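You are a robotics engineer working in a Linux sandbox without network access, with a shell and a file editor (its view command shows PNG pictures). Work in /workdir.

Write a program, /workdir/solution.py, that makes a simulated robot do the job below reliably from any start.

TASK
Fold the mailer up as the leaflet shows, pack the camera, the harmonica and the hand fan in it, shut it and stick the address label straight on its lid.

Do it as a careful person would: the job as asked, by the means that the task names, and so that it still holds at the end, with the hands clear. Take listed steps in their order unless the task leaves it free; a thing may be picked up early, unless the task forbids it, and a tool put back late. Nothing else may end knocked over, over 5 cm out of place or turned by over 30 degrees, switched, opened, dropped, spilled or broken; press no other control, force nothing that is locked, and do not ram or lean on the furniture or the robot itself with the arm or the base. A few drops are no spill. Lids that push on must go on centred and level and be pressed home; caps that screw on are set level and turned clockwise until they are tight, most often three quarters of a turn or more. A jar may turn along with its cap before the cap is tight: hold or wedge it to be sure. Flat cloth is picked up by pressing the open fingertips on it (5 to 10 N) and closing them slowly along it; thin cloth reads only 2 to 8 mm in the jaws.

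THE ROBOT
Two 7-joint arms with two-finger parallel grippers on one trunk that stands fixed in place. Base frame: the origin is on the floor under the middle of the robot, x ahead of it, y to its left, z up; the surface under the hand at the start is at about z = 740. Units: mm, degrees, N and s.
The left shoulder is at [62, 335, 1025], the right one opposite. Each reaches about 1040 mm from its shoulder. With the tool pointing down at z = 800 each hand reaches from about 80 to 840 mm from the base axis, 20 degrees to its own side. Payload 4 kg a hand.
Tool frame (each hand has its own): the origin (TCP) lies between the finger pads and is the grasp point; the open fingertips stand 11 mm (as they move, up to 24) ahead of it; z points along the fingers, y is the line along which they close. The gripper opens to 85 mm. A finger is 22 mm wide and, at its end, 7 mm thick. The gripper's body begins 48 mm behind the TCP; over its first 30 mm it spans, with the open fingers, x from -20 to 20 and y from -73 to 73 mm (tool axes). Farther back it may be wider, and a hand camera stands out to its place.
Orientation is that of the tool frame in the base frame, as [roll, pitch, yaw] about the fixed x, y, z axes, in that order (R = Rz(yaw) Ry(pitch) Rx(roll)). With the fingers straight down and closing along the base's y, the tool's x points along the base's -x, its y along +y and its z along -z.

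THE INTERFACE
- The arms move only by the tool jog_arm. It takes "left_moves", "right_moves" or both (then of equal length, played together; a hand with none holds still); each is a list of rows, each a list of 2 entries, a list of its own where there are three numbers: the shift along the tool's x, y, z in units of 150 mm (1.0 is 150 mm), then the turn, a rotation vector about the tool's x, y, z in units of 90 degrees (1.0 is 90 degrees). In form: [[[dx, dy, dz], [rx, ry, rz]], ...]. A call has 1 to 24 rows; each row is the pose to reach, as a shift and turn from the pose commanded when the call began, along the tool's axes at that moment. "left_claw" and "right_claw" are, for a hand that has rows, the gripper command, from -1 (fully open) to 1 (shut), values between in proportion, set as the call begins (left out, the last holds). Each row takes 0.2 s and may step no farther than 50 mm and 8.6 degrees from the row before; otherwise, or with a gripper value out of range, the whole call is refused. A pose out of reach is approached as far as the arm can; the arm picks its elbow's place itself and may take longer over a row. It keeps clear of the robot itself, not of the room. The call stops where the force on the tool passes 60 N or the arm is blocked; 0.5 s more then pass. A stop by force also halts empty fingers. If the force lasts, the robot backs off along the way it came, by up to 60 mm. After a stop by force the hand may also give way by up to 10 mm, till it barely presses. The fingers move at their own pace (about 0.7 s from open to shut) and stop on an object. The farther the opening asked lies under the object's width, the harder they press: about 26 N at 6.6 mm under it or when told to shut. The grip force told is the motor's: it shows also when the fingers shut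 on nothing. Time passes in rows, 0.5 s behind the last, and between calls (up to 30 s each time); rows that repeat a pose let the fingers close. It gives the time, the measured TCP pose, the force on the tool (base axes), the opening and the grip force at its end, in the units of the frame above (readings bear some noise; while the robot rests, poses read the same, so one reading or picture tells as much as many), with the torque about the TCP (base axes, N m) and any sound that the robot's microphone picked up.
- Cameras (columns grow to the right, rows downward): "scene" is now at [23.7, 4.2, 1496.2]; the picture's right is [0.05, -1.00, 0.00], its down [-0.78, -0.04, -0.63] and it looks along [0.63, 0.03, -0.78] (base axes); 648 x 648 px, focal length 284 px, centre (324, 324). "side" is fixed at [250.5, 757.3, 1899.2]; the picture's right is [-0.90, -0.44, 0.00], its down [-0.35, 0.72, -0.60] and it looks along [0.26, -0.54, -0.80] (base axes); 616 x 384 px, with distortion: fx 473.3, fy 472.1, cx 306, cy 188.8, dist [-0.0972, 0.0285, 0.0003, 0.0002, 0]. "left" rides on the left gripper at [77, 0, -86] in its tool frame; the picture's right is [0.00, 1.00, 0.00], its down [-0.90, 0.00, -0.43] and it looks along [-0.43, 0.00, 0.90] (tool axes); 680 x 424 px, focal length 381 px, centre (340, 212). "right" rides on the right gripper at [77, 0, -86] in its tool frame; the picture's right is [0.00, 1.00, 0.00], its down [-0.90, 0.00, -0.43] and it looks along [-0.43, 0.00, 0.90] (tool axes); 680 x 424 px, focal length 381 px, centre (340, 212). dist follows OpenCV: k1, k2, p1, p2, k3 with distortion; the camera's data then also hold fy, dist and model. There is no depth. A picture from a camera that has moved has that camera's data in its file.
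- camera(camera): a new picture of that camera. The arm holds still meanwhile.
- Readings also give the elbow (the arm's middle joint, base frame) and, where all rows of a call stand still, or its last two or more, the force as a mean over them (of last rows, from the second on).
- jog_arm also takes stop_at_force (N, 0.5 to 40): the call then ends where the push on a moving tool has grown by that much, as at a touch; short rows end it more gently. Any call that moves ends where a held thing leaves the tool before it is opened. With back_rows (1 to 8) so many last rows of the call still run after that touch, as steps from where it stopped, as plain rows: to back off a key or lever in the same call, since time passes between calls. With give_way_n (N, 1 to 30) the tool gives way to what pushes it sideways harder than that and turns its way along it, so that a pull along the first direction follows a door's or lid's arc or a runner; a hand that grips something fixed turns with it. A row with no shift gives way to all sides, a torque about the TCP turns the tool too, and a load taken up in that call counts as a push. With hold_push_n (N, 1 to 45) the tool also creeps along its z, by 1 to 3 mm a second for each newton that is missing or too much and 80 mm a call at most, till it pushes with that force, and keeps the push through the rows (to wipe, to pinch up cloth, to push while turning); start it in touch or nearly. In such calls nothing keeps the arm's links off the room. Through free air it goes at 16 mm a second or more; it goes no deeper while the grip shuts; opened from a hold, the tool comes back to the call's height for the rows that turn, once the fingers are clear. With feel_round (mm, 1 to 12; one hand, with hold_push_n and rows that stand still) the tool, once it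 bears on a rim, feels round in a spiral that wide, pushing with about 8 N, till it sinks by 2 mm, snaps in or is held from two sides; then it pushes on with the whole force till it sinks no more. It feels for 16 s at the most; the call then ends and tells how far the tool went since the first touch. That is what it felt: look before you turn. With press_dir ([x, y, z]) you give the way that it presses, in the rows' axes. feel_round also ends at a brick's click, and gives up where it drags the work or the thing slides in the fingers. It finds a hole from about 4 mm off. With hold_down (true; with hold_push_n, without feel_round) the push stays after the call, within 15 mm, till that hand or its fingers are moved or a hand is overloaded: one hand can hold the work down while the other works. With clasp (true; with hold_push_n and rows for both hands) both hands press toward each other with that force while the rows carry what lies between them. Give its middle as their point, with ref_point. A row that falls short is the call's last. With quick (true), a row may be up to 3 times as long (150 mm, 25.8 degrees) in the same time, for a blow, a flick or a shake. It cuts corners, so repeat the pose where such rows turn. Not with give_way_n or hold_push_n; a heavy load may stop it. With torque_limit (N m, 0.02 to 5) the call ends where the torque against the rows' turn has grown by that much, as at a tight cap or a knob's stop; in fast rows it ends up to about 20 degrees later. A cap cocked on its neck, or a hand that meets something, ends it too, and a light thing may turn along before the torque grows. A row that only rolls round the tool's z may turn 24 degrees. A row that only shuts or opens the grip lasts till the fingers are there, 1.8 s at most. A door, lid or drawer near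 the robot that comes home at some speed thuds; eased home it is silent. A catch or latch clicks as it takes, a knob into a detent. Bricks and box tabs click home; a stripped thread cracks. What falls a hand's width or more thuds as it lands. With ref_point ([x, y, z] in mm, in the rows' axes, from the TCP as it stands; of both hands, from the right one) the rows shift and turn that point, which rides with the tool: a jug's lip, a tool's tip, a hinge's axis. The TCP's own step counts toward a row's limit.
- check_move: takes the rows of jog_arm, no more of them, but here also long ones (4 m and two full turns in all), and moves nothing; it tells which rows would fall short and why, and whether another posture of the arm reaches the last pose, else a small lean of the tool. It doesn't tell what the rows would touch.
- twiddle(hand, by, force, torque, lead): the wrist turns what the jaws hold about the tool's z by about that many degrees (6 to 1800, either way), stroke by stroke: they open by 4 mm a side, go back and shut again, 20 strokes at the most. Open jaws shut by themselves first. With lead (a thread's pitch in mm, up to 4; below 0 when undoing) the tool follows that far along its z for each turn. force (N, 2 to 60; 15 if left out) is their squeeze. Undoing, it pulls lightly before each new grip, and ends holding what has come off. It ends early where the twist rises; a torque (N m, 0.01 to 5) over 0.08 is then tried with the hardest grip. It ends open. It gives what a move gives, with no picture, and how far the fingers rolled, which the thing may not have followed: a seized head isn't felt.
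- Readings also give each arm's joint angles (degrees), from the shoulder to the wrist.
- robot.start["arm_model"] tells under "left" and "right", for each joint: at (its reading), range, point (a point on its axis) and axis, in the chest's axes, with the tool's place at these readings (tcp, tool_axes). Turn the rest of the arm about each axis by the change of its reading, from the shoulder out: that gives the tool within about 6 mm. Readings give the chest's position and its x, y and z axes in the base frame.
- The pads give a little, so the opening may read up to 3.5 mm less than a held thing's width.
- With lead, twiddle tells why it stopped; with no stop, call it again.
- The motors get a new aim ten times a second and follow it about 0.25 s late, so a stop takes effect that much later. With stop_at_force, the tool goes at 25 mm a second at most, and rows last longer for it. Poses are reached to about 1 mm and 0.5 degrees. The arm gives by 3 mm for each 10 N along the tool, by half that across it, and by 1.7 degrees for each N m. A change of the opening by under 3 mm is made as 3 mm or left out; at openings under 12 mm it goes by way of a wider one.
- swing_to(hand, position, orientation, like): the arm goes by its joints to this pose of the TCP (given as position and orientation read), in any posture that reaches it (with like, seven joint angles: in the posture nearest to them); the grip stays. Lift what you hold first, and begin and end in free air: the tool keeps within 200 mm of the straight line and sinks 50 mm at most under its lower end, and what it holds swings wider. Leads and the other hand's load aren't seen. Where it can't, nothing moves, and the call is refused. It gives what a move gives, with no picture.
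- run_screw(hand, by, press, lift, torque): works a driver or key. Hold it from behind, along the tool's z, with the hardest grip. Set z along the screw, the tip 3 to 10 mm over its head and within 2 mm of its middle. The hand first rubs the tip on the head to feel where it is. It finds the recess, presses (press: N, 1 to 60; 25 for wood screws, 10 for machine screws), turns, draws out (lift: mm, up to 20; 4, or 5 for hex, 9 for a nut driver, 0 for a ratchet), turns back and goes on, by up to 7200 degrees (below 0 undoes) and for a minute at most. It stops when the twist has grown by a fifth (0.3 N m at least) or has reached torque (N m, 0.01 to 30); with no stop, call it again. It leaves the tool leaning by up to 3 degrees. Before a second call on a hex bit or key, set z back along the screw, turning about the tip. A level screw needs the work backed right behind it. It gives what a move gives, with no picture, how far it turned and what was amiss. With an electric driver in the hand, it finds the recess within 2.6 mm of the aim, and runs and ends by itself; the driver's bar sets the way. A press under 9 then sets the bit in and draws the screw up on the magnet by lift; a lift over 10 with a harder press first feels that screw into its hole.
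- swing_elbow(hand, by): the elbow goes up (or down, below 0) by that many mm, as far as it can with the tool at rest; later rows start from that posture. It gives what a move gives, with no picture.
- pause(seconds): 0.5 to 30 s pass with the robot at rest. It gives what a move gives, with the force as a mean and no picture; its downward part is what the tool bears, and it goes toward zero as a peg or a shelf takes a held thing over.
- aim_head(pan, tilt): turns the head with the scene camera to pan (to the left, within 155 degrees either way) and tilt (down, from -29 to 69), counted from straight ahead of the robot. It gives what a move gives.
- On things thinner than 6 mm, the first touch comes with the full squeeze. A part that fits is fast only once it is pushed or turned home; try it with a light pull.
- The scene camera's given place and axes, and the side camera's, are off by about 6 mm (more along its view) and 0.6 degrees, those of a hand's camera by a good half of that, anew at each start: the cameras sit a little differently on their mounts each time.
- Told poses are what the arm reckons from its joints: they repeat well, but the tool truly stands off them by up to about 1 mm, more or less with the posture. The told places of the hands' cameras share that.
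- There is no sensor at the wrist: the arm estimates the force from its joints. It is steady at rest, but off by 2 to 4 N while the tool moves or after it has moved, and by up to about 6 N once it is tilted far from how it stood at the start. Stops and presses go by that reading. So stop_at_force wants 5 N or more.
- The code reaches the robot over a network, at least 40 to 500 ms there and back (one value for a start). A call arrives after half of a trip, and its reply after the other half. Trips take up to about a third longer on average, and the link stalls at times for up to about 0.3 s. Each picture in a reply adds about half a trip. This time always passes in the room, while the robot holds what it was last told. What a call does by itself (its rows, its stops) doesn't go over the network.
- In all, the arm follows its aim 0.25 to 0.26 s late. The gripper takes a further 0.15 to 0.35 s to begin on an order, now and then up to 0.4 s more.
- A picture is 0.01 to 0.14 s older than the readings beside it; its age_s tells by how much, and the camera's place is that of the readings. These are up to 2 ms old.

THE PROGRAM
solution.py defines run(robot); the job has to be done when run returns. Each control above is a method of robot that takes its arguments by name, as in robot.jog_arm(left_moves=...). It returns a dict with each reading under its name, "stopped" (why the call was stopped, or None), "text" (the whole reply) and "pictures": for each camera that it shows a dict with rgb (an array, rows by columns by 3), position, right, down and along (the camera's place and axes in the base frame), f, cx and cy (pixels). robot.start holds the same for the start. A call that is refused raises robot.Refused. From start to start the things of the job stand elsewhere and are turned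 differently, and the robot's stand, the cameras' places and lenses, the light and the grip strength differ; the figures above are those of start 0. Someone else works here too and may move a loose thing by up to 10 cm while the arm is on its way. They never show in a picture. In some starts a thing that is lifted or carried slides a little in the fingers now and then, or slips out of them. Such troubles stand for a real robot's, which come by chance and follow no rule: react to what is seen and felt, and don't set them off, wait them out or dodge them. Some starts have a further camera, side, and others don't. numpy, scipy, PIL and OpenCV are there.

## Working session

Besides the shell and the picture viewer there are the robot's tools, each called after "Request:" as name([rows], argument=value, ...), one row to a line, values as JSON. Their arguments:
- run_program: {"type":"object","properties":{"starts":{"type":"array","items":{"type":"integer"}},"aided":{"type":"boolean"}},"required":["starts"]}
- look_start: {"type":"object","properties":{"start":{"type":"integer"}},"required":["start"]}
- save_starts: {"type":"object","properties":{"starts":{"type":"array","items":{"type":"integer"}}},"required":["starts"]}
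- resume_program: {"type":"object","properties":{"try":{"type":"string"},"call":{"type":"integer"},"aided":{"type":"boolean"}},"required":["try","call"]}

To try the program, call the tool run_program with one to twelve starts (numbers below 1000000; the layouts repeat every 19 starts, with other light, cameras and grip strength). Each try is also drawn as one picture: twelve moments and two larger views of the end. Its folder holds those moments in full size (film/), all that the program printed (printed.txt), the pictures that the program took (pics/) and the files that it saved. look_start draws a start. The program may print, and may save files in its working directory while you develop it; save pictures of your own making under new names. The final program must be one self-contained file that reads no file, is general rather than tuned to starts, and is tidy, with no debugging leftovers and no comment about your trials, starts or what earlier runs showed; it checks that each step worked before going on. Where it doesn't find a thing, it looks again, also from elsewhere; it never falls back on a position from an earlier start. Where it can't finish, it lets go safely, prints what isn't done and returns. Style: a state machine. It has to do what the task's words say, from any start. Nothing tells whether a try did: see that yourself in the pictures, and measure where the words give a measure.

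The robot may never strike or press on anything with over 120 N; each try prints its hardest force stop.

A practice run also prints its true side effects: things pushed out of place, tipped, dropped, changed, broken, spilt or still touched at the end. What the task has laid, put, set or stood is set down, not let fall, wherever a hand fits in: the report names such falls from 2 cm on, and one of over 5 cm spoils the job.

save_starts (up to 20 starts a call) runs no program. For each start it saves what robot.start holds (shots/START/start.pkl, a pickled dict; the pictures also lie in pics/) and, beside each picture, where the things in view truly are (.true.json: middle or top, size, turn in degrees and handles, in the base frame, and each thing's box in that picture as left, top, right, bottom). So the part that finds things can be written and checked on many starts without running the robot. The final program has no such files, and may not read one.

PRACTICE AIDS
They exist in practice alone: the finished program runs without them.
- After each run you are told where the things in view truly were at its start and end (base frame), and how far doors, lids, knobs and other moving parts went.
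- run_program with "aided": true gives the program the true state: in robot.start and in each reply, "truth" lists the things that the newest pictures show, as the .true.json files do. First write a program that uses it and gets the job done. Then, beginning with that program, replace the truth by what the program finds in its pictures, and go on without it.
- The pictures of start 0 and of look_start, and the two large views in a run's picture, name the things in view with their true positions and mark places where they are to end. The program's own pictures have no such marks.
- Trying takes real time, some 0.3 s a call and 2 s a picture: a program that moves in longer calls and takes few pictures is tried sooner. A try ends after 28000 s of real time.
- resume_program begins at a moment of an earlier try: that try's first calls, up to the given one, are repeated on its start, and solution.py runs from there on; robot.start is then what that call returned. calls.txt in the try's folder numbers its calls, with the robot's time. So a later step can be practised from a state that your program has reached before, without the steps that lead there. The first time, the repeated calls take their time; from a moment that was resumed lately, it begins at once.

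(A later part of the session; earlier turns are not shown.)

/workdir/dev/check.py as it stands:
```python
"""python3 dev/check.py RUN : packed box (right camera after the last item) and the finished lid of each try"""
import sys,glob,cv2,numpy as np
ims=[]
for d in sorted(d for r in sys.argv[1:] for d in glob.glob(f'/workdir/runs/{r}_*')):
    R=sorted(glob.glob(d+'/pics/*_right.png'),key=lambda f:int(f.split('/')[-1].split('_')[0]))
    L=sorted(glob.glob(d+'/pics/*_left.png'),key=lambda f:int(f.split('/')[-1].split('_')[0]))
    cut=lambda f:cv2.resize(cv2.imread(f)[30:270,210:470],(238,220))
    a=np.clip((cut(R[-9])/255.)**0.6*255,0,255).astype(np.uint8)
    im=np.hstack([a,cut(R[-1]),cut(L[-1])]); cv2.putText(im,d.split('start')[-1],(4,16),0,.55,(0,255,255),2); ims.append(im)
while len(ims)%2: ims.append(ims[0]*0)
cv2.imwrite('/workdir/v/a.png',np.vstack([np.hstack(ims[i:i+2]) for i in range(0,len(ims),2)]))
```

Request:
run_program(starts=[1011,1012,1013,1014,1015,1016,1017,1018,1019,1029], aided=false)

```text
start 1011: the program ran to its end; ended at 830 s after 449 calls; force stops 0; side effects: none; picture: runs/124_start1011/film.png
truly, at the start (base frame, mm): mailer middle [546.0, -128.0, 741.0], turned -42.0 degrees; camera middle [398.0, -498.0, 750.0], turned -142.0 degrees; mailer inside top [548.0, -125.0, 743.0], turned -42.0 degrees; harmonica middle [504.0, -377.0, 749.0], turned -69.0 degrees; hand fan middle [638.0, -416.0, 748.0], turned 122.0 degrees; address label middle [385.0, 234.0, 815.0], turned -102.0 degrees; mailer left back ear middle [514.0, 31.0, 741.0], turned to 0.0 degrees (shut 90.0, open 0.0); mailer back wall middle [611.0, -54.0, 741.0], turned to -0.0 degrees (shut 90.0, open 0.0); mailer left lid wing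 middle [588.0, 97.0, 741.0], turned to 0.0 degrees (shut 90.0, open 0.0); mailer left outer wall middle [443.0, -36.0, 741.0], turned to 0.0 degrees (shut 90.0, open 0.0); mailer left wall top middle [414.0, -11.0, 741.0], turned to 0.0 degrees (shut 90.0, open 0.0); mailer lid middle [676.0, 19.0, 741.0], turned to -0.0 degrees (shut 90.0, open 0.0); mailer left inner wall middle [386.0, 14.0, 741.0], turned to 0.0 degrees (shut 90.0, open 0.0); label feeder middle [422.0, 226.0, 777.0], turned -102.0 degrees; mailer left front ear middle [385.0, -115.0, 741.0], turned to -0.0 degrees (shut 90.0, open 0.0); mailer tuck flap middle [738.0, 88.0, 741.0], turned to -0.0 degrees (shut 90.0, open 0.0)
truly, at the end (base frame, mm): mailer middle [465.0, 6.0, 741.0], turned -92.0 degrees; camera middle [466.0, 33.0, 753.0], turned -2.0 degrees; mailer inside top [469.0, 6.0, 743.0], turned -92.0 degrees; harmonica middle [464.0, -30.0, 752.0], turned -2.0 degrees; hand fan middle [449.0, 8.0, 771.0], turned 91.0 degrees; address label middle [468.0, 7.0, 810.0], turned -91.0 degrees; mailer right wall top middle [461.0, -94.0, 810.0], turned to 92.2 degrees (shut 90.0, open 0.0); label feeder middle [423.0, 226.0, 777.0], turned -102.0 degrees; mailer left wall top middle [468.0, 106.0, 811.0], turned to 88.9 degrees (shut 90.0, open 0.0); mailer right outer wall middle [461.0, -98.0, 776.0], turned to 89.6 degrees (shut 90.0, open 0.0); mailer right lid wing middle [462.0, -83.0, 782.0], turned to 96.4 degrees (shut 90.0, open 0.0); mailer left outer wall middle [468.0, 109.0, 776.0], turned to 89.6 degrees (shut 90.0, open 0.0); mailer left lid wing middle [469.0, 97.0, 782.0], turned to 92.2 degrees (shut 90.0, open 0.0); mailer right front ear middle [426.0, -93.0,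 775.0], turned to 89.6 degrees (shut 90.0, open 0.0); mailer left front ear middle [433.0, 107.0, 775.0], turned to 89.6 degrees (shut 90.0, open 0.0); mailer right inner wall middle [461.0, -91.0, 776.0], turned to 87.2 degrees (shut 90.0, open 0.0)
truly, parts that move: mailer left back ear turns from 90 (shut) to 0 (open) degrees: 0 at the start, -3.6 to 90 on the way, 89.6 at the end; mailer back wall turns from 90 (shut) to 0 (open) degrees: -0 at the start, -0 to 91.1 on the way, 90.6 at the end; mailer left lid wing turns from 90 (shut) to 0 (open) degrees: 0 at the start, 0 to 164.8 on the way, 92.2 at the end; mailer left outer wall turns from 90 (shut) to 0 (open) degrees: 0 at the start, 0 to 90.4 on the way, 89.6 at the end; mailer left wall top turns from 90 (shut) to 0 (open) degrees: 0 at the start, -0.9 to 98.4 on the way, 88.9 at the end; mailer lid turns from 90 (shut) to 0 (open) degrees: -0 at the start, -16.5 to 91.5 on the way, 91.5 at the end; mailer left inner wall turns from 90 (shut) to 0 (open) degrees: 0 at the start, 0 to 105.4 on the way, 90.5 at the end; mailer left front ear turns from 90 (shut) to 0 (open) degrees: -0 at the start, -77.2 to 168.4 on the way, 89.6 at the end

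start 1012: the program ran to its end; ended at 887 s after 477 calls; force stops 0; side effects: none; picture: runs/124_start1012/film.png
truly, at the start (base frame, mm): mailer middle [393.0, 14.0, 741.0], turned -79.0 degrees; camera middle [378.0, -306.0, 750.0], turned -161.0 degrees; mailer inside top [397.0, 15.0, 743.0], turned -79.0 degrees; harmonica middle [539.0, -393.0, 749.0], turned -64.0 degrees; hand fan middle [581.0, -215.0, 748.0], turned -141.0 degrees; address label middle [535.0, 439.0, 815.0], turned -100.0 degrees; mailer right inner wall middle [434.0, -195.0, 741.0], turned to 0.0 degrees (shut 90.0, open 0.0); mailer right wall top middle [427.0, -158.0, 741.0], turned to 0.0 degrees (shut 90.0, open 0.0); mailer right outer wall middle [420.0, -121.0, 741.0], turned to 0.0 degrees (shut 90.0, open 0.0); mailer right back ear middle [513.0, -93.0, 741.0], turned to 0.0 degrees (shut 90.0, open 0.0); mailer left lid wing middle [562.0, 168.0, 741.0], turned to 0.0 degrees (shut 90.0, open 0.0); mailer left back ear middle [463.0, 159.0, 741.0], turned to 0.0 degrees (shut 90.0, open 0.0); mailer right front ear middle [323.0, -131.0, 741.0], turned to -0.0 degrees (shut 90.0, open 0.0); mailer lid middle [585.0, 52.0, 741.0], turned to -0.0 degrees (shut 90.0, open 0.0); mailer back wall middle [490.0, 33.0, 741.0], turned to -0.0 degrees (shut 90.0, open 0.0); mailer right lid wing middle [608.0, -63.0, 741.0], turned to 0.0 degrees (shut 90.0, open 0.0)
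truly, at the end (base frame, mm): mailer middle [466.0, 11.0, 741.0], turned -90.0 degrees; camera middle [471.0, 39.0, 753.0], turned 0.0 degrees; mailer inside top [470.0, 11.0, 743.0], turned -90.0 degrees; harmonica middle [469.0, -21.0, 752.0], turned 0.0 degrees; hand fan middle [455.0, 13.0, 770.0], turned -88.0 degrees; address label middle [464.0, 11.0, 810.0], turned -90.0 degrees; mailer right wall top middle [466.0, -89.0, 810.0], turned to 92.2 degrees (shut 90.0, open 0.0); mailer left wall top middle [466.0, 112.0, 811.0], turned to 89.3 degrees (shut 90.0, open 0.0); mailer right outer wall middle [466.0, -92.0, 776.0], turned to 89.6 degrees (shut 90.0, open 0.0); mailer right lid wing middle [467.0, -79.0, 782.0], turned to 93.6 degrees (shut 90.0, open 0.0); mailer left outer wall middle [466.0, 115.0, 776.0], turned to 89.6 degrees (shut 90.0, open 0.0); mailer left lid wing middle [467.0, 102.0, 782.0], turned to 92.8 degrees (shut 90.0, open 0.0); mailer right front ear middle [430.0, -89.0, 775.0], turned to 89.6 degrees (shut 90.0, open 0.0); mailer left front ear middle [430.0, 111.0, 775.0], turned to 89.6 degrees (shut 90.0, open 0.0); mailer left inner wall middle [466.0, 108.0, 777.0], turned to 90.1 degrees (shut 90.0, open 0.0); mailer right inner wall middle [466.0, -85.0, 776.0], turned to 87.2 degrees (shut 90.0, open 0.0)
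truly, parts that move: mailer right inner wall turns from 90 (shut) to 0 (open) degrees: 0 at the start, -0.3 to 107.4 on the way, 87.2 at the end; mailer right wall top turns from 90 (shut) to 0 (open) degrees: 0 at the start, -0.2 to 99.2 on the way, 92.2 at the end; mailer right outer wall turns from 90 (shut) to 0 (open) degrees: 0 at the start, 0 to 90.4 on the way, 89.6 at the end; mailer right back ear turns from 90 (shut) to 0 (open) degrees: 0 at the start, -3.6 to 90 on the way, 89.6 at the end; mailer left lid wing turns from 90 (shut) to 0 (open) degrees: 0 at the start, 0 to 165.6 on the way, 92.8 at the end; mailer left back ear turns from 90 (shut) to 0 (open) degrees: 0 at the start, -3.6 to 90 on the way, 89.6 at the end; mailer right front ear turns from 90 (shut) to 0 (open) degrees: -0 at the start, -78.7 to 167.4 on the way, 89.6 at the end; mailer lid turns from 90 (shut) to 0 (open) degrees: -0 at the start, -15.7 to 91.5 on the way, 91.5 at the end

start 1013: the program ran to its end; ended at 823 s after 412 calls; force stops 0; side effects: none; picture: runs/124_start1013/film.png
truly, at the start (base frame, mm): mailer middle [564.0, -92.0, 741.0], turned -84.0 degrees; camera middle [448.0, -330.0, 750.0], turned -33.0 degrees; mailer inside top [568.0, -92.0, 743.0], turned -84.0 degrees; harmonica middle [701.0, -403.0, 749.0], turned -85.0 degrees; hand fan middle [527.0, -522.0, 748.0], turned -108.0 degrees; address label middle [676.0, 193.0, 815.0], turned -89.0 degrees; mailer left front ear middle [453.0, 25.0, 741.0], turned to -0.0 degrees (shut 90.0, open 0.0); mailer front wall middle [466.0, -103.0, 741.0], turned to 0.0 degrees (shut 90.0, open 0.0); mailer left outer wall middle [549.0, 45.0, 741.0], turned to 0.0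 degrees (shut 90.0, open 0.0); mailer left wall top middle [545.0, 83.0, 741.0], turned to 0.0 degrees (shut 90.0, open 0.0); mailer left inner wall middle [541.0, 120.0, 741.0], turned to 0.0 degrees (shut 90.0, open 0.0); mailer right inner wall middle [586.0, -304.0, 741.0], turned to 0.0 degrees (shut 90.0, open 0.0); mailer right front ear middle [481.0, -231.0, 741.0], turned to -0.0 degrees (shut 90.0, open 0.0); mailer right wall top middle [582.0, -267.0, 741.0], turned to 0.0 degrees (shut 90.0, open 0.0); mailer left back ear middle [647.0, 46.0, 741.0], turned to 0.0 degrees (shut 90.0, open 0.0); mailer right outer wall middle [578.0, -230.0, 741.0], turned to 0.0 degrees (shut 90.0, open 0.0)
truly, at the end (base frame, mm): mailer middle [468.0, 12.0, 741.0], turned -91.0 degrees; camera middle [469.0, 38.0, 753.0], turned -1.0 degrees; mailer inside top [472.0, 12.0, 743.0], turned -91.0 degrees; harmonica middle [466.0, -24.0, 752.0], turned -1.0 degrees; hand fan middle [457.0, 12.0, 771.0], turned -88.0 degrees; address label middle [464.0, 12.0, 810.0], turned -90.0 degrees; mailer right wall top middle [466.0, -88.0, 811.0], turned to 88.9 degrees (shut 90.0, open 0.0); mailer left wall top middle [470.0, 113.0, 810.0], turned to 91.4 degrees (shut 90.0, open 0.0); mailer right outer wall middle [466.0, -91.0, 776.0], turned to 89.6 degrees (shut 90.0, open 0.0); mailer right lid wing middle [467.0, -77.0, 782.0], turned to 94.6 degrees (shut 90.0, open 0.0); mailer left outer wall middle [470.0, 116.0, 776.0], turned to 89.6 degrees (shut 90.0, open 0.0); mailer left lid wing middle [471.0, 103.0, 782.0], turned to 93.6 degrees (shut 90.0, open 0.0); mailer right front ear middle [430.0, -87.0, 775.0], turned to 89.6 degrees (shut 90.0, open 0.0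); mailer right inner wall middle [466.0, -84.0, 777.0], turned to 90.5 degrees (shut 90.0, open 0.0); mailer left front ear middle [434.0, 113.0, 775.0], turned to 89.6 degrees (shut 90.0, open 0.0); mailer left inner wall middle [470.0, 109.0, 776.0], turned to 88.0 degrees (shut 90.0, open 0.0)
truly, parts that move: mailer left front ear turns from 90 (shut) to 0 (open) degrees: -0 at the start, -78.8 to 168.9 on the way, 89.6 at the end; mailer front wall turns from 90 (shut) to 0 (open) degrees: 0 at the start, 0 to 161.5 on the way, 89.4 at the end; mailer left outer wall turns from 90 (shut) to 0 (open) degrees: 0 at the start, 0 to 90.4 on the way, 89.6 at the end; mailer left wall top turns from 90 (shut) to 0 (open) degrees: 0 at the start, -1.2 to 98.7 on the way, 91.4 at the end; mailer left inner wall turns from 90 (shut) to 0 (open) degrees: 0 at the start, 0 to 106.6 on the way, 88 at the end; mailer right inner wall turns from 90 (shut) to 0 (open) degrees: 0 at the start, 0 to 107.6 on the way, 90.5 at the end; mailer right front ear turns from 90 (shut) to 0 (open) degrees: -0 at the start, -78.8 to 167.9 on the way, 89.6 at the end; mailer right wall top turns from 90 (shut) to 0 (open) degrees: 0 at the start, 0 to 99.1 on the way, 88.9 at the end

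start 1014: the program ran to its end; ended at 750 s after 397 calls; force stops 0; side effects: none; picture: runs/124_start1014/film.png
truly, at the start (base frame, mm): mailer middle [448.0, 117.0, 741.0], turned -150.0 degrees; camera middle [310.0, -281.0, 750.0], turned 32.0 degrees; mailer inside top [450.0, 113.0, 743.0], turned -150.0 degrees; harmonica middle [423.0, -309.0, 749.0], turned -123.0 degrees; hand fan middle [588.0, -410.0, 748.0], turned 93.0 degrees; address label middle [444.0, 424.0, 815.0], turned -84.0 degrees; mailer tuck flap middle [593.0, -133.0, 741.0], turned to -0.0 degrees (shut 90.0, open 0.0); mailer left outer wall middle [567.0, 186.0, 741.0], turned to 0.0 degrees (shut 90.0, open 0.0); mailer left front ear middle [511.0, 265.0, 741.0], turned to -0.0 degrees (shut 90.0, open 0.0); mailer right lid wing middle [444.0, -112.0, 741.0], turned to 0.0 degrees (shut 90.0, open 0.0); mailer left wall top middle [600.0, 205.0, 741.0], turned to 0.0 degrees (shut 90.0, open 0.0); mailer front wall middle [399.0, 201.0, 741.0], turned to 0.0 degrees (shut 90.0, open 0.0); mailer left inner wall middle [632.0, 223.0, 741.0], turned to 0.0 degrees (shut 90.0, open 0.0); mailer left back ear middle [608.0, 97.0, 741.0], turned to 0.0 degrees (shut 90.0, open 0.0); mailer lid middle [546.0, -53.0, 741.0], turned to -0.0 degrees (shut 90.0, open 0.0); mailer back wall middle [497.0, 31.0, 741.0], turned to -0.0 degrees (shut 90.0, open 0.0)
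truly, at the end (base frame, mm): mailer middle [458.0, 7.0, 741.0], turned -90.0 degrees; camera middle [463.0, 34.0, 753.0], turned -180.0 degrees; mailer inside top [462.0, 7.0, 743.0], turned -90.0 degrees; harmonica middle [462.0, -27.0, 752.0], turned 0.0 degrees; hand fan middle [450.0, 7.0, 771.0], turned 90.0 degrees; address label middle [457.0, 7.0, 810.0], turned -89.0 degrees; mailer right wall top middle [458.0, -94.0, 810.0], turned to 93.1 degrees (shut 90.0, open 0.0); mailer left wall top middle [458.0, 107.0, 811.0], turned to 89.0 degrees (shut 90.0, open 0.0); mailer right outer wall middle [458.0, -97.0, 776.0], turned to 89.6 degrees (shut 90.0, open 0.0); mailer left outer wall middle [458.0, 110.0, 776.0], turned to 89.6 degrees (shut 90.0, open 0.0); mailer right lid wing middle [459.0, -82.0, 782.0], turned to 97.2 degrees (shut 90.0, open 0.0); mailer left lid wing middle [459.0, 97.0, 782.0], turned to 93.4 degrees (shut 90.0, open 0.0); mailer right front ear middle [423.0, -94.0, 775.0], turned to 89.6 degrees (shut 90.0, open 0.0); mailer left front ear middle [423.0, 107.0, 775.0], turned to 89.6 degrees (shut 90.0, open 0.0); mailer right inner wall middle [458.0, -90.0, 776.0], turned to 86.3 degrees (shut 90.0, open 0.0); mailer left inner wall middle [458.0, 103.0, 777.0], turned to 90.4 degrees (shut 90.0, open 0.0)
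truly, parts that move: mailer tuck flap turns from 90 (shut) to 0 (open) degrees: -0 at the start, -1.1 to 111.8 on the way, 88.1 at the end; mailer left outer wall turns from 90 (shut) to 0 (open) degrees: 0 at the start, 0 to 90.4 on the way, 89.6 at the end; mailer left front ear turns from 90 (shut) to 0 (open) degrees: -0 at the start, -78 to 168.5 on the way, 89.6 at the end; mailer right lid wing turns from 90 (shut) to 0 (open) degrees: 0 at the start, 0 to 171.6 on the way, 97.2 at the end; mailer left wall top turns from 90 (shut) to 0 (open) degrees: 0 at the start, -1.2 to 98.4 on the way, 89 at the end; mailer front wall turns from 90 (shut) to 0 (open) degrees: 0 at the start, 0 to 161.2 on the way, 89.4 at the end; mailer left inner wall turns from 90 (shut) to 0 (open) degrees: 0 at the start, 0 to 108 on the way, 90.4 at the end; mailer left back ear turns from 90 (shut) to 0 (open) degrees: 0 at the start, -2.4 to 90 on the way, 89.6 at the end

start 1015: the program ran to its end; ended at 777 s after 412 calls; force stops 0; side effects: none; picture: runs/124_start1015/film.png
truly, at the start (base frame, mm): mailer middle [397.0, -11.0, 741.0], turned -65.0 degrees; camera middle [352.0, -453.0, 750.0], turned -124.0 degrees; mailer inside top [401.0, -9.0, 743.0], turned -65.0 degrees; harmonica middle [587.0, -250.0, 749.0], turned -118.0 degrees; hand fan middle [596.0, -421.0, 748.0], turned 126.0 degrees; address label middle [353.0, 381.0, 815.0], turned -118.0 degrees; mailer back wall middle [486.0, 31.0, 741.0], turned to -0.0 degrees (shut 90.0, open 0.0); mailer left back ear middle [430.0, 147.0, 741.0], turned to 0.0 degrees (shut 90.0, open 0.0); mailer right inner wall middle [488.0, -204.0, 741.0], turned to 0.0 degrees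 (shut 90.0, open 0.0); mailer left outer wall middle [338.0, 113.0, 741.0], turned to 0.0 degrees (shut 90.0, open 0.0); mailer left lid wing middle [524.0, 179.0, 741.0], turned to 0.0 degrees (shut 90.0, open 0.0); mailer lid middle [574.0, 73.0, 741.0], turned to -0.0 degrees (shut 90.0, open 0.0); mailer right wall top middle [472.0, -170.0, 741.0], turned to 0.0 degrees (shut 90.0, open 0.0); mailer left wall top middle [321.0, 148.0, 741.0], turned to 0.0 degrees (shut 90.0, open 0.0); mailer right front ear middle [364.0, -169.0, 741.0], turned to -0.0 degrees (shut 90.0, open 0.0); mailer right outer wall middle [456.0, -136.0, 741.0], turned to 0.0 degrees (shut 90.0, open 0.0)
truly, at the end (base frame, mm): mailer middle [465.0, 11.0, 741.0], turned -90.0 degrees; camera middle [465.0, 37.0, 753.0], turned 0.0 degrees; mailer inside top [469.0, 11.0, 743.0], turned -90.0 degrees; harmonica middle [465.0, -23.0, 752.0], turned 0.0 degrees; hand fan middle [452.0, 15.0, 771.0], turned 91.0 degrees; address label middle [463.0, 10.0, 810.0], turned -90.0 degrees; mailer right wall top middle [465.0, -89.0, 810.0], turned to 91.2 degrees (shut 90.0, open 0.0); mailer left wall top middle [464.0, 111.0, 811.0], turned to 89.8 degrees (shut 90.0, open 0.0); label feeder middle [386.0, 363.0, 777.0], turned -118.0 degrees; mailer right outer wall middle [465.0, -93.0, 776.0], turned to 89.6 degrees (shut 90.0, open 0.0); mailer left outer wall middle [464.0, 114.0, 776.0], turned to 89.6 degrees (shut 90.0, open 0.0); mailer right lid wing middle [466.0, -80.0, 782.0], turned to 93.7 degrees (shut 90.0, open 0.0); mailer left lid wing middle [465.0, 101.0, 782.0], turned to 93.6 degrees (shut 90.0, open 0.0); mailer right front ear middle [429.0, -89.0, 775.0],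 turned to 89.6 degrees (shut 90.0, open 0.0); mailer left front ear middle [429.0, 111.0, 775.0], turned to 89.6 degrees (shut 90.0, open 0.0); mailer right inner wall middle [465.0, -86.0, 776.0], turned to 88.2 degrees (shut 90.0, open 0.0)
truly, parts that move: mailer back wall turns from 90 (shut) to 0 (open) degrees: -0 at the start, -0 to 91.1 on the way, 90.6 at the end; mailer left back ear turns from 90 (shut) to 0 (open) degrees: 0 at the start, -4 to 90 on the way, 89.6 at the end; mailer right inner wall turns from 90 (shut) to 0 (open) degrees: 0 at the start, -0.2 to 106.6 on the way, 88.2 at the end; mailer left outer wall turns from 90 (shut) to 0 (open) degrees: 0 at the start, 0 to 90.4 on the way, 89.6 at the end; mailer left lid wing turns from 90 (shut) to 0 (open) degrees: 0 at the start, 0 to 167 on the way, 93.6 at the end; mailer lid turns from 90 (shut) to 0 (open) degrees: -0 at the start, -16.1 to 91.5 on the way, 91.5 at the end; mailer right wall top turns from 90 (shut) to 0 (open) degrees: 0 at the start, -0.2 to 99.1 on the way, 91.2 at the end; mailer left wall top turns from 90 (shut) to 0 (open) degrees: 0 at the start, -1.2 to 98.9 on the way, 89.8 at the end

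start 1016: the program ran to its end; ended at 809 s after 407 calls; force stops 0; side effects: none; picture: runs/124_start1016/film.png
truly, at the start (base frame, mm): mailer middle [411.0, 51.0, 741.0], turned -120.0 degrees; camera middle [404.0, -245.0, 750.0], turned 15.0 degrees; mailer inside top [415.0, 49.0, 743.0], turned -120.0 degrees; harmonica middle [358.0, -389.0, 749.0], turned -28.0 degrees; hand fan middle [677.0, -355.0, 748.0], turned 20.0 degrees; address label middle [401.0, 359.0, 815.0], turned -80.0 degrees; mailer left back ear middle [560.0, 114.0, 741.0], turned to 0.0 degrees (shut 90.0, open 0.0); mailer back wall middle [497.0, 2.0, 741.0], turned to -0.0 degrees (shut 90.0, open 0.0); mailer left outer wall middle [480.0, 171.0, 741.0], turned to 0.0 degrees (shut 90.0, open 0.0); mailer left lid wing middle [640.0, 55.0, 741.0], turned to 0.0 degrees (shut 90.0, open 0.0); mailer left wall top middle [499.0, 204.0, 741.0], turned to 0.0 degrees (shut 90.0, open 0.0); mailer lid middle [580.0, -47.0, 741.0], turned to -0.0 degrees (shut 90.0, open 0.0); mailer left inner wall middle [518.0, 236.0, 741.0], turned to 0.0 degrees (shut 90.0, open 0.0); mailer right lid wing middle [522.0, -149.0, 741.0], turned to 0.0 degrees (shut 90.0, open 0.0); mailer left front ear middle [391.0, 211.0, 741.0], turned to -0.0 degrees (shut 90.0, open 0.0); mailer right back ear middle [431.0, -109.0, 741.0], turned to 0.0 degrees (shut 90.0, open 0.0)
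truly, at the end (base frame, mm): mailer middle [461.0, 10.0, 741.0], turned -91.0 degrees; camera middle [464.0, 36.0, 753.0], turned 179.0 degrees; mailer inside top [465.0, 10.0, 743.0], turned -91.0 degrees; harmonica middle [463.0, -24.0, 752.0], turned -1.0 degrees; hand fan middle [450.0, 13.0, 771.0], turned 89.0 degrees; address label middle [465.0, 10.0, 810.0], turned -91.0 degrees; mailer right wall top middle [459.0, -90.0, 810.0], turned to 90.5 degrees (shut 90.0, open 0.0); mailer left wall top middle [462.0, 110.0, 811.0], turned to 89.6 degrees (shut 90.0, open 0.0); label feeder middle [438.0, 366.0, 777.0], turned -80.0 degrees; mailer right outer wall middle [459.0, -93.0, 776.0], turned to 89.6 degrees (shut 90.0, open 0.0); mailer left outer wall middle [462.0, 114.0, 776.0], turned to 89.6 degrees (shut 90.0, open 0.0); mailer right lid wing middle [460.0, -80.0, 782.0], turned to 95.1 degrees (shut 90.0, open 0.0); mailer left lid wing middle [463.0, 100.0, 782.0], turned to 94.1 degrees (shut 90.0, open 0.0); mailer left front ear middle [427.0, 111.0, 775.0], turned to 89.6 degrees (shut 90.0, open 0.0); mailer right front ear middle [424.0, -89.0, 775.0], turned to 89.6 degrees (shut 90.0, open 0.0); mailer right inner wall middle [459.0, -86.0, 776.0], turned to 88.9 degrees (shut 90.0, open 0.0)
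truly, parts that move: mailer left back ear turns from 90 (shut) to 0 (open) degrees: 0 at the start, -3.3 to 90 on the way, 89.6 at the end; mailer back wall turns from 90 (shut) to 0 (open) degrees: -0 at the start, -0 to 91.1 on the way, 90.6 at the end; mailer left outer wall turns from 90 (shut) to 0 (open) degrees: 0 at the start, 0 to 90.4 on the way, 89.6 at the end; mailer left lid wing turns from 90 (shut) to 0 (open) degrees: 0 at the start, 0 to 167.3 on the way, 94.1 at the end; mailer left wall top turns from 90 (shut) to 0 (open) degrees: 0 at the start, -1.2 to 98.6 on the way, 89.6 at the end; mailer lid turns from 90 (shut) to 0 (open) degrees: -0 at the start, -16.2 to 91.5 on the way, 91.5 at the end; mailer left inner wall turns from 90 (shut) to 0 (open) degrees: 0 at the start, 0 to 106 on the way, 89.8 at the end; mailer right lid wing turns from 90 (shut) to 0 (open) degrees: 0 at the start, 0 to 169.2 on the way, 95.1 at the end

start 1017: the program ran to its end; ended at 669 s after 337 calls; force stops 1, the hardest at 60 N; side effects: none; picture: runs/124_start1017/film.png
truly, at the start (base frame, mm): mailer middle [477.0, 24.0, 741.0], turned -111.0 degrees; camera middle [802.0, -273.0, 750.0], turned -94.0 degrees; mailer inside top [481.0, 23.0, 743.0], turned -111.0 degrees; harmonica middle [650.0, -218.0, 749.0], turned -143.0 degrees; hand fan middle [525.0, -373.0, 748.0], turned 104.0 degrees; address label middle [414.0, 405.0, 815.0], turned -68.0 degrees; mailer left outer wall middle [525.0, 154.0, 741.0], turned to 0.0 degrees (shut 90.0, open 0.0); mailer left wall top middle [539.0, 189.0, 741.0], turned to 0.0 degrees (shut 90.0, open 0.0); mailer left inner wall middle [552.0, 224.0, 741.0], turned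 to 0.0 degrees (shut 90.0, open 0.0); mailer left front ear middle [431.0, 179.0, 741.0], turned to -0.0 degrees (shut 90.0, open 0.0); mailer left back ear middle [613.0, 111.0, 741.0], turned to 0.0 degrees (shut 90.0, open 0.0); mailer front wall middle [385.0, 59.0, 741.0], turned to 0.0 degrees (shut 90.0, open 0.0); mailer right inner wall middle [402.0, -175.0, 741.0], turned to 0.0 degrees (shut 90.0, open 0.0); mailer back wall middle [569.0, -10.0, 741.0], turned to -0.0 degrees (shut 90.0, open 0.0); mailer right wall top middle [415.0, -140.0, 741.0], turned to 0.0 degrees (shut 90.0, open 0.0); mailer left lid wing middle [702.0, 66.0, 741.0], turned to 0.0 degrees (shut 90.0, open 0.0)
truly, at the end (base frame, mm): mailer middle [462.0, 9.0, 741.0], turned -90.0 degrees; camera middle [750.0, -295.0, 750.0], turned -113.0 degrees; mailer inside top [466.0, 9.0, 743.0], turned -90.0 degrees; harmonica middle [694.0, -322.0, 749.0], turned -112.0 degrees; hand fan middle [525.0, -373.0, 748.0], turned 104.0 degrees; address label middle [414.0, 405.0, 815.0], turned -68.0 degrees; mailer right lid wing middle [540.0, -109.0, 873.0], turned to 5.2 degrees (shut 90.0, open 0.0); mailer left lid wing middle [541.0, 127.0, 872.0], turned to 0.8 degrees (shut 90.0, open 0.0); mailer tuck flap middle [563.0, 9.0, 962.0], turned to -0.9 degrees (shut 90.0, open 0.0); mailer left wall top middle [462.0, 109.0, 811.0], turned to 89.8 degrees (shut 90.0, open 0.0); mailer right wall top middle [462.0, -92.0, 810.0], turned to 92.3 degrees (shut 90.0, open 0.0); mailer left outer wall middle [462.0, 112.0, 776.0], turned to 89.6 degrees (shut 90.0, open 0.0); mailer right outer wall middle [462.0, -95.0, 776.0], turned to 89.6 degrees (shut 90.0, open 0.0); mailer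 right front ear middle [427.0, -92.0, 775.0], turned to 89.6 degrees (shut 90.0, open 0.0); mailer left front ear middle [427.0, 109.0, 775.0], turned to 89.7 degrees (shut 90.0, open 0.0); mailer left inner wall middle [462.0, 105.0, 777.0], turned to 89.6 degrees (shut 90.0, open 0.0)
truly, parts that move: mailer left outer wall turns from 90 (shut) to 0 (open) degrees: 0 at the start, 0 to 90.4 on the way, 89.6 at the end; mailer left wall top turns from 90 (shut) to 0 (open) degrees: 0 at the start, -1.2 to 98.5 on the way, 89.8 at the end; mailer left inner wall turns from 90 (shut) to 0 (open) degrees: 0 at the start, 0 to 108.1 on the way, 89.6 at the end; mailer left front ear turns from 90 (shut) to 0 (open) degrees: -0 at the start, -78.2 to 169 on the way, 89.7 at the end; mailer left back ear turns from 90 (shut) to 0 (open) degrees: 0 at the start, -2.8 to 90 on the way, 89.6 at the end; mailer front wall turns from 90 (shut) to 0 (open) degrees: 0 at the start, 0 to 161.3 on the way, 90.1 at the end; mailer right inner wall turns from 90 (shut) to 0 (open) degrees: 0 at the start, -0.3 to 110.2 on the way, 87.1 at the end; mailer back wall turns from 90 (shut) to 0 (open) degrees: -0 at the start, -0 to 89.6 on the way, 89.2 at the end
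Stopped because stopped in row 1 (right hand): the force on the tool passed its limit at 60 N (the readings are from after the stop); the commanded pose is now the measured one. Not done: pack the camera, pack the harmonica, pack the hand fan, fold the right wing, fold the left wing, fold the tuck flap, shut the lid, peel the label, lay the label on, press the label down.

start 1018: the program ran to its end; ended at 804 s after 408 calls; force stops 0; side effects: none; picture: runs/124_start1018/film.png
truly, at the start (base frame, mm): mailer middle [554.0, 13.0, 741.0], turned -41.0 degrees; camera middle [572.0, -248.0, 750.0], turned -179.0 degrees; mailer inside top [557.0, 16.0, 743.0], turned -41.0 degrees; harmonica middle [621.0, -343.0, 749.0], turned 55.0 degrees; hand fan middle [741.0, -315.0, 748.0], turned 103.0 degrees; address label middle [663.0, 395.0, 815.0], turned -109.0 degrees; mailer left wall top middle [421.0, 128.0, 741.0], turned to 0.0 degrees (shut 90.0, open 0.0); mailer left outer wall middle [450.0, 103.0, 741.0], turned to 0.0 degrees (shut 90.0, open 0.0); mailer left inner wall middle [393.0, 153.0, 741.0], turned to 0.0 degrees (shut 90.0, open 0.0); mailer left back ear middle [521.0, 171.0, 741.0], turned to 0.0 degrees (shut 90.0, open 0.0); mailer left front ear middle [393.0, 24.0, 741.0], turned to -0.0 degrees (shut 90.0, open 0.0); mailer back wall middle [619.0, 87.0, 741.0], turned to -0.0 degrees (shut 90.0, open 0.0); mailer left lid wing middle [594.0, 238.0, 741.0], turned to 0.0 degrees (shut 90.0, open 0.0); mailer front wall middle [490.0, -61.0, 741.0], turned to 0.0 degrees (shut 90.0, open 0.0); mailer right front ear middle [587.0, -145.0, 741.0], turned to -0.0 degrees (shut 90.0, open 0.0); mailer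 lid middle [682.0, 160.0, 741.0], turned to -0.0 degrees (shut 90.0, open 0.0)
truly, at the end (base frame, mm): mailer middle [466.0, 9.0, 741.0], turned -90.0 degrees; camera middle [467.0, 35.0, 753.0], turned 179.0 degrees; mailer inside top [470.0, 9.0, 743.0], turned -90.0 degrees; harmonica middle [468.0, -25.0, 752.0], turned 179.0 degrees; hand fan middle [456.0, 11.0, 771.0], turned 90.0 degrees; address label middle [464.0, 9.0, 810.0], turned -89.0 degrees; mailer right wall top middle [465.0, -91.0, 810.0], turned to 90.8 degrees (shut 90.0, open 0.0); mailer left wall top middle [466.0, 110.0, 810.0], turned to 90.4 degrees (shut 90.0, open 0.0); mailer right outer wall middle [465.0, -94.0, 776.0], turned to 89.6 degrees (shut 90.0, open 0.0); mailer right lid wing middle [467.0, -80.0, 782.0], turned to 94.9 degrees (shut 90.0, open 0.0); mailer left outer wall middle [467.0, 113.0, 776.0], turned to 89.6 degrees (shut 90.0, open 0.0); mailer left lid wing middle [467.0, 100.0, 782.0], turned to 94.0 degrees (shut 90.0, open 0.0); mailer right front ear middle [430.0, -91.0, 775.0], turned to 89.6 degrees (shut 90.0, open 0.0); mailer left front ear middle [431.0, 110.0, 775.0], turned to 89.6 degrees (shut 90.0, open 0.0); mailer right inner wall middle [465.0, -87.0, 776.0], turned to 88.6 degrees (shut 90.0, open 0.0); mailer left inner wall middle [466.0, 106.0, 776.0], turned to 89.0 degrees (shut 90.0, open 0.0)
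truly, parts that move: mailer left wall top turns from 90 (shut) to 0 (open) degrees: 0 at the start, -1.2 to 98.7 on the way, 90.4 at the end; mailer left outer wall turns from 90 (shut) to 0 (open) degrees: 0 at the start, 0 to 90.4 on the way, 89.6 at the end; mailer left inner wall turns from 90 (shut) to 0 (open) degrees: 0 at the start, 0 to 109.9 on the way, 89 at the end; mailer left back ear turns from 90 (shut) to 0 (open) degrees: 0 at the start, -2.5 to 90 on the way, 89.6 at the end; mailer left front ear turns from 90 (shut) to 0 (open) degrees: -0 at the start, -77.5 to 167.4 on the way, 89.6 at the end; mailer back wall turns from 90 (shut) to 0 (open) degrees: -0 at the start, -0 to 91.1 on the way, 90.6 at the end; mailer left lid wing turns from 90 (shut) to 0 (open) degrees: 0 at the start, 0 to 167.3 on the way, 94 at the end; mailer front wall turns from 90 (shut) to 0 (open) degrees: 0 at the start, 0 to 161.1 on the way, 89.4 at the end

start 1019: the program ran to its end; ended at 835 s after 400 calls; force stops 0; side effects: none; picture: runs/124_start1019/film.png
truly, at the start (base frame, mm): mailer middle [536.0, -117.0, 741.0], turned -85.0 degrees; camera middle [709.0, -342.0, 750.0], turned -167.0 degrees; mailer inside top [540.0, -116.0, 743.0], turned -85.0 degrees; harmonica middle [476.0, -480.0, 749.0], turned -35.0 degrees; hand fan middle [592.0, -492.0, 748.0], turned 104.0 degrees; address label middle [521.0, 295.0, 815.0], turned -58.0 degrees; mailer left front ear middle [428.0, 4.0, 741.0], turned to -0.0 degrees (shut 90.0, open 0.0); mailer front wall middle [438.0, -125.0, 741.0], turned to 0.0 degrees (shut 90.0, open 0.0); mailer left outer wall middle [524.0, 21.0, 741.0], turned to 0.0 degrees (shut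 90.0, open 0.0); mailer left wall top middle [521.0, 58.0, 741.0], turned to 0.0 degrees (shut 90.0, open 0.0); mailer right inner wall middle [553.0, -329.0, 741.0], turned to 0.0 degrees (shut 90.0, open 0.0); mailer left inner wall middle [518.0, 96.0, 741.0], turned to 0.0 degrees (shut 90.0, open 0.0); mailer right wall top middle [550.0, -292.0, 741.0], turned to 0.0 degrees (shut 90.0, open 0.0); mailer left back ear middle [622.0, 20.0, 741.0], turned to 0.0 degrees (shut 90.0, open 0.0); mailer right outer wall middle [547.0, -254.0, 741.0], turned to 0.0 degrees (shut 90.0, open 0.0); mailer right front ear middle [449.0, -253.0, 741.0], turned to -0.0 degrees (shut 90.0, open 0.0)
truly, at the end (base frame, mm): mailer middle [464.0, 10.0, 741.0], turned -90.0 degrees; camera middle [466.0, 35.0, 753.0], turned 1.0 degrees; mailer inside top [468.0, 10.0, 743.0], turned -90.0 degrees; harmonica middle [466.0, -25.0, 752.0], turned 1.0 degrees; hand fan middle [451.0, 12.0, 771.0], turned 92.0 degrees; address label middle [469.0, 8.0, 810.0], turned -90.0 degrees; mailer right wall top middle [465.0, -90.0, 811.0], turned to 88.7 degrees (shut 90.0, open 0.0); mailer left wall top middle [464.0, 110.0, 811.0], turned to 88.1 degrees (shut 90.0, open 0.0); mailer right outer wall middle [465.0, -94.0, 776.0], turned to 89.6 degrees (shut 90.0, open 0.0); mailer left outer wall middle [464.0, 114.0, 776.0], turned to 89.6 degrees (shut 90.0, open 0.0); mailer right lid wing middle [466.0, -80.0, 782.0], turned to 94.9 degrees (shut 90.0, open 0.0); mailer left lid wing middle [465.0, 99.0, 782.0], turned to 95.7 degrees (shut 90.0, open 0.0); mailer right front ear middle [429.0, -90.0, 775.0], turned to 89.6 degrees (shut 90.0, open 0.0); mailer left front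 ear middle [428.0, 110.0, 775.0], turned to 89.6 degrees (shut 90.0, open 0.0); mailer right inner wall middle [465.0, -86.0, 777.0], turned to 90.7 degrees (shut 90.0, open 0.0); mailer left inner wall middle [464.0, 106.0, 777.0], turned to 91.3 degrees (shut 90.0, open 0.0)
truly, parts that move: mailer left front ear turns from 90 (shut) to 0 (open) degrees: -0 at the start, -78.3 to 167.4 on the way, 89.6 at the end; mailer front wall turns from 90 (shut) to 0 (open) degrees: 0 at the start, 0 to 161.3 on the way, 89.4 at the end; mailer left outer wall turns from 90 (shut) to 0 (open) degrees: 0 at the start, 0 to 90.4 on the way, 89.6 at the end; mailer left wall top turns from 90 (shut) to 0 (open) degrees: 0 at the start, -1 to 98.9 on the way, 88.1 at the end; mailer right inner wall turns from 90 (shut) to 0 (open) degrees: 0 at the start, 0 to 107.9 on the way, 90.7 at the end; mailer left inner wall turns from 90 (shut) to 0 (open) degrees: 0 at the start, 0 to 108 on the way, 91.3 at the end; mailer right wall top turns from 90 (shut) to 0 (open) degrees: 0 at the start, 0 to 98.9 on the way, 88.7 at the end; mailer left back ear turns from 90 (shut) to 0 (open) degrees: 0 at the start, -2.2 to 90 on the way, 89.6 at the end

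start 1029: the program ran to its end; ended at 1037 s after 500 calls; force stops 0; side effects: none; picture: runs/124_start1029/film.png
truly, at the start (base frame, mm): mailer middle [524.0, -70.0, 741.0], turned -113.0 degrees; camera middle [361.0, -322.0, 750.0], turned 7.0 degrees; mailer inside top [528.0, -72.0, 743.0], turned -113.0 degrees; harmonica middle [659.0, -388.0, 749.0], turned 107.0 degrees; hand fan middle [545.0, -408.0, 748.0], turned -126.0 degrees; address label middle [560.0, 243.0, 815.0], turned -72.0 degrees; mailer front wall middle [434.0, -32.0, 741.0], turned to 0.0 degrees (shut 90.0, open 0.0); mailer left front ear middle [486.0, 86.0, 741.0], turned to -0.0 degrees (shut 90.0, open 0.0); mailer right front ear middle [384.0, -150.0, 741.0], turned to -0.0 degrees (shut 90.0, open 0.0); mailer left outer wall middle [579.0, 56.0, 741.0], turned to 0.0 degrees (shut 90.0, open 0.0); mailer right inner wall middle [440.0, -266.0, 741.0], turned to 0.0 degrees (shut 90.0, open 0.0); mailer left wall top middle [594.0, 91.0, 741.0], turned to 0.0 degrees (shut 90.0, open 0.0); mailer right outer wall middle [469.0, -197.0, 741.0], turned to 0.0 degrees (shut 90.0, open 0.0); mailer left inner wall middle [609.0, 125.0, 741.0], turned to 0.0 degrees (shut 90.0, open 0.0); mailer right wall top middle [454.0, -232.0, 741.0], turned to 0.0 degrees (shut 90.0, open 0.0); mailer right back ear middle [562.0, -227.0, 741.0], turned to 0.0 degrees (shut 90.0, open 0.0)
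truly, at the end (base frame, mm): mailer middle [457.0, 6.0, 741.0], turned -91.0 degrees; camera middle [460.0, 32.0, 753.0], turned 179.0 degrees; mailer inside top [461.0, 6.0, 743.0], turned -91.0 degrees; harmonica middle [460.0, -28.0, 752.0], turned 179.0 degrees; hand fan middle [449.0, 7.0, 771.0], turned -91.0 degrees; address label middle [456.0, 7.0, 810.0], turned -90.0 degrees; mailer right wall top middle [455.0, -94.0, 811.0], turned to 90.3 degrees (shut 90.0, open 0.0); mailer left wall top middle [458.0, 107.0, 811.0], turned to 89.6 degrees (shut 90.0, open 0.0); mailer right outer wall middle [455.0, -97.0, 776.0], turned to 89.6 degrees (shut 90.0, open 0.0); mailer right lid wing middle [456.0, -83.0, 782.0], turned to 96.1 degrees (shut 90.0, open 0.0); mailer left outer wall middle [458.0, 110.0, 776.0], turned to 89.6 degrees (shut 90.0, open 0.0); mailer left lid wing middle [459.0, 97.0, 782.0], turned to 93.1 degrees (shut 90.0, open 0.0); mailer right front ear middle [420.0, -93.0, 775.0], turned to 89.6 degrees (shut 90.0, open 0.0); mailer left front ear middle [423.0, 107.0, 775.0], turned to 89.6 degrees (shut 90.0, open 0.0); mailer right inner wall middle [455.0, -90.0, 776.0], turned to 89.1 degrees (shut 90.0, open 0.0); mailer left inner wall middle [458.0, 103.0, 777.0], turned to 89.8 degrees (shut 90.0, open 0.0)
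truly, parts that move: mailer front wall turns from 90 (shut) to 0 (open) degrees: 0 at the start, 0 to 161.6 on the way, 89.4 at the end; mailer left front ear turns from 90 (shut) to 0 (open) degrees: -0 at the start, -78.8 to 167.4 on the way, 89.6 at the end; mailer right front ear turns from 90 (shut) to 0 (open) degrees: -0 at the start, -78.8 to 170.8 on the way, 89.6 at the end; mailer left outer wall turns from 90 (shut) to 0 (open) degrees: 0 at the start, 0 to 90.4 on the way, 89.6 at the end; mailer right inner wall turns from 90 (shut) to 0 (open) degrees: 0 at the start, 0 to 107.7 on the way, 89.1 at the end; mailer left wall top turns from 90 (shut) to 0 (open) degrees: 0 at the start, -1.3 to 98.7 on the way, 89.6 at the end; mailer right outer wall turns from 90 (shut) to 0 (open) degrees: 0 at the start, 0 to 90.4 on the way, 89.6 at the end; mailer left inner wall turns from 90 (shut) to 0 (open) degrees: 0 at the start, 0 to 110.5 on the way, 89.8 at the end
```

```bash
cd /workdir; python3 dev/check.py 124; ls runs | tail -30
```

```text
113_start55
114_start49
115_start53
116_start55
117_start49
118_start55
119_start7
120_start1001
120_start1002
120_start1003
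120_start1004
120_start1005
120_start1006
120_start1007
120_start1008
120_start1009
120_start1010
121_start31
122_start31
123_start31
124_start1011
124_start1012
124_start1013
124_start1014
124_start1015
124_start1016
124_start1017
124_start1018
124_start1019
124_start1029
```

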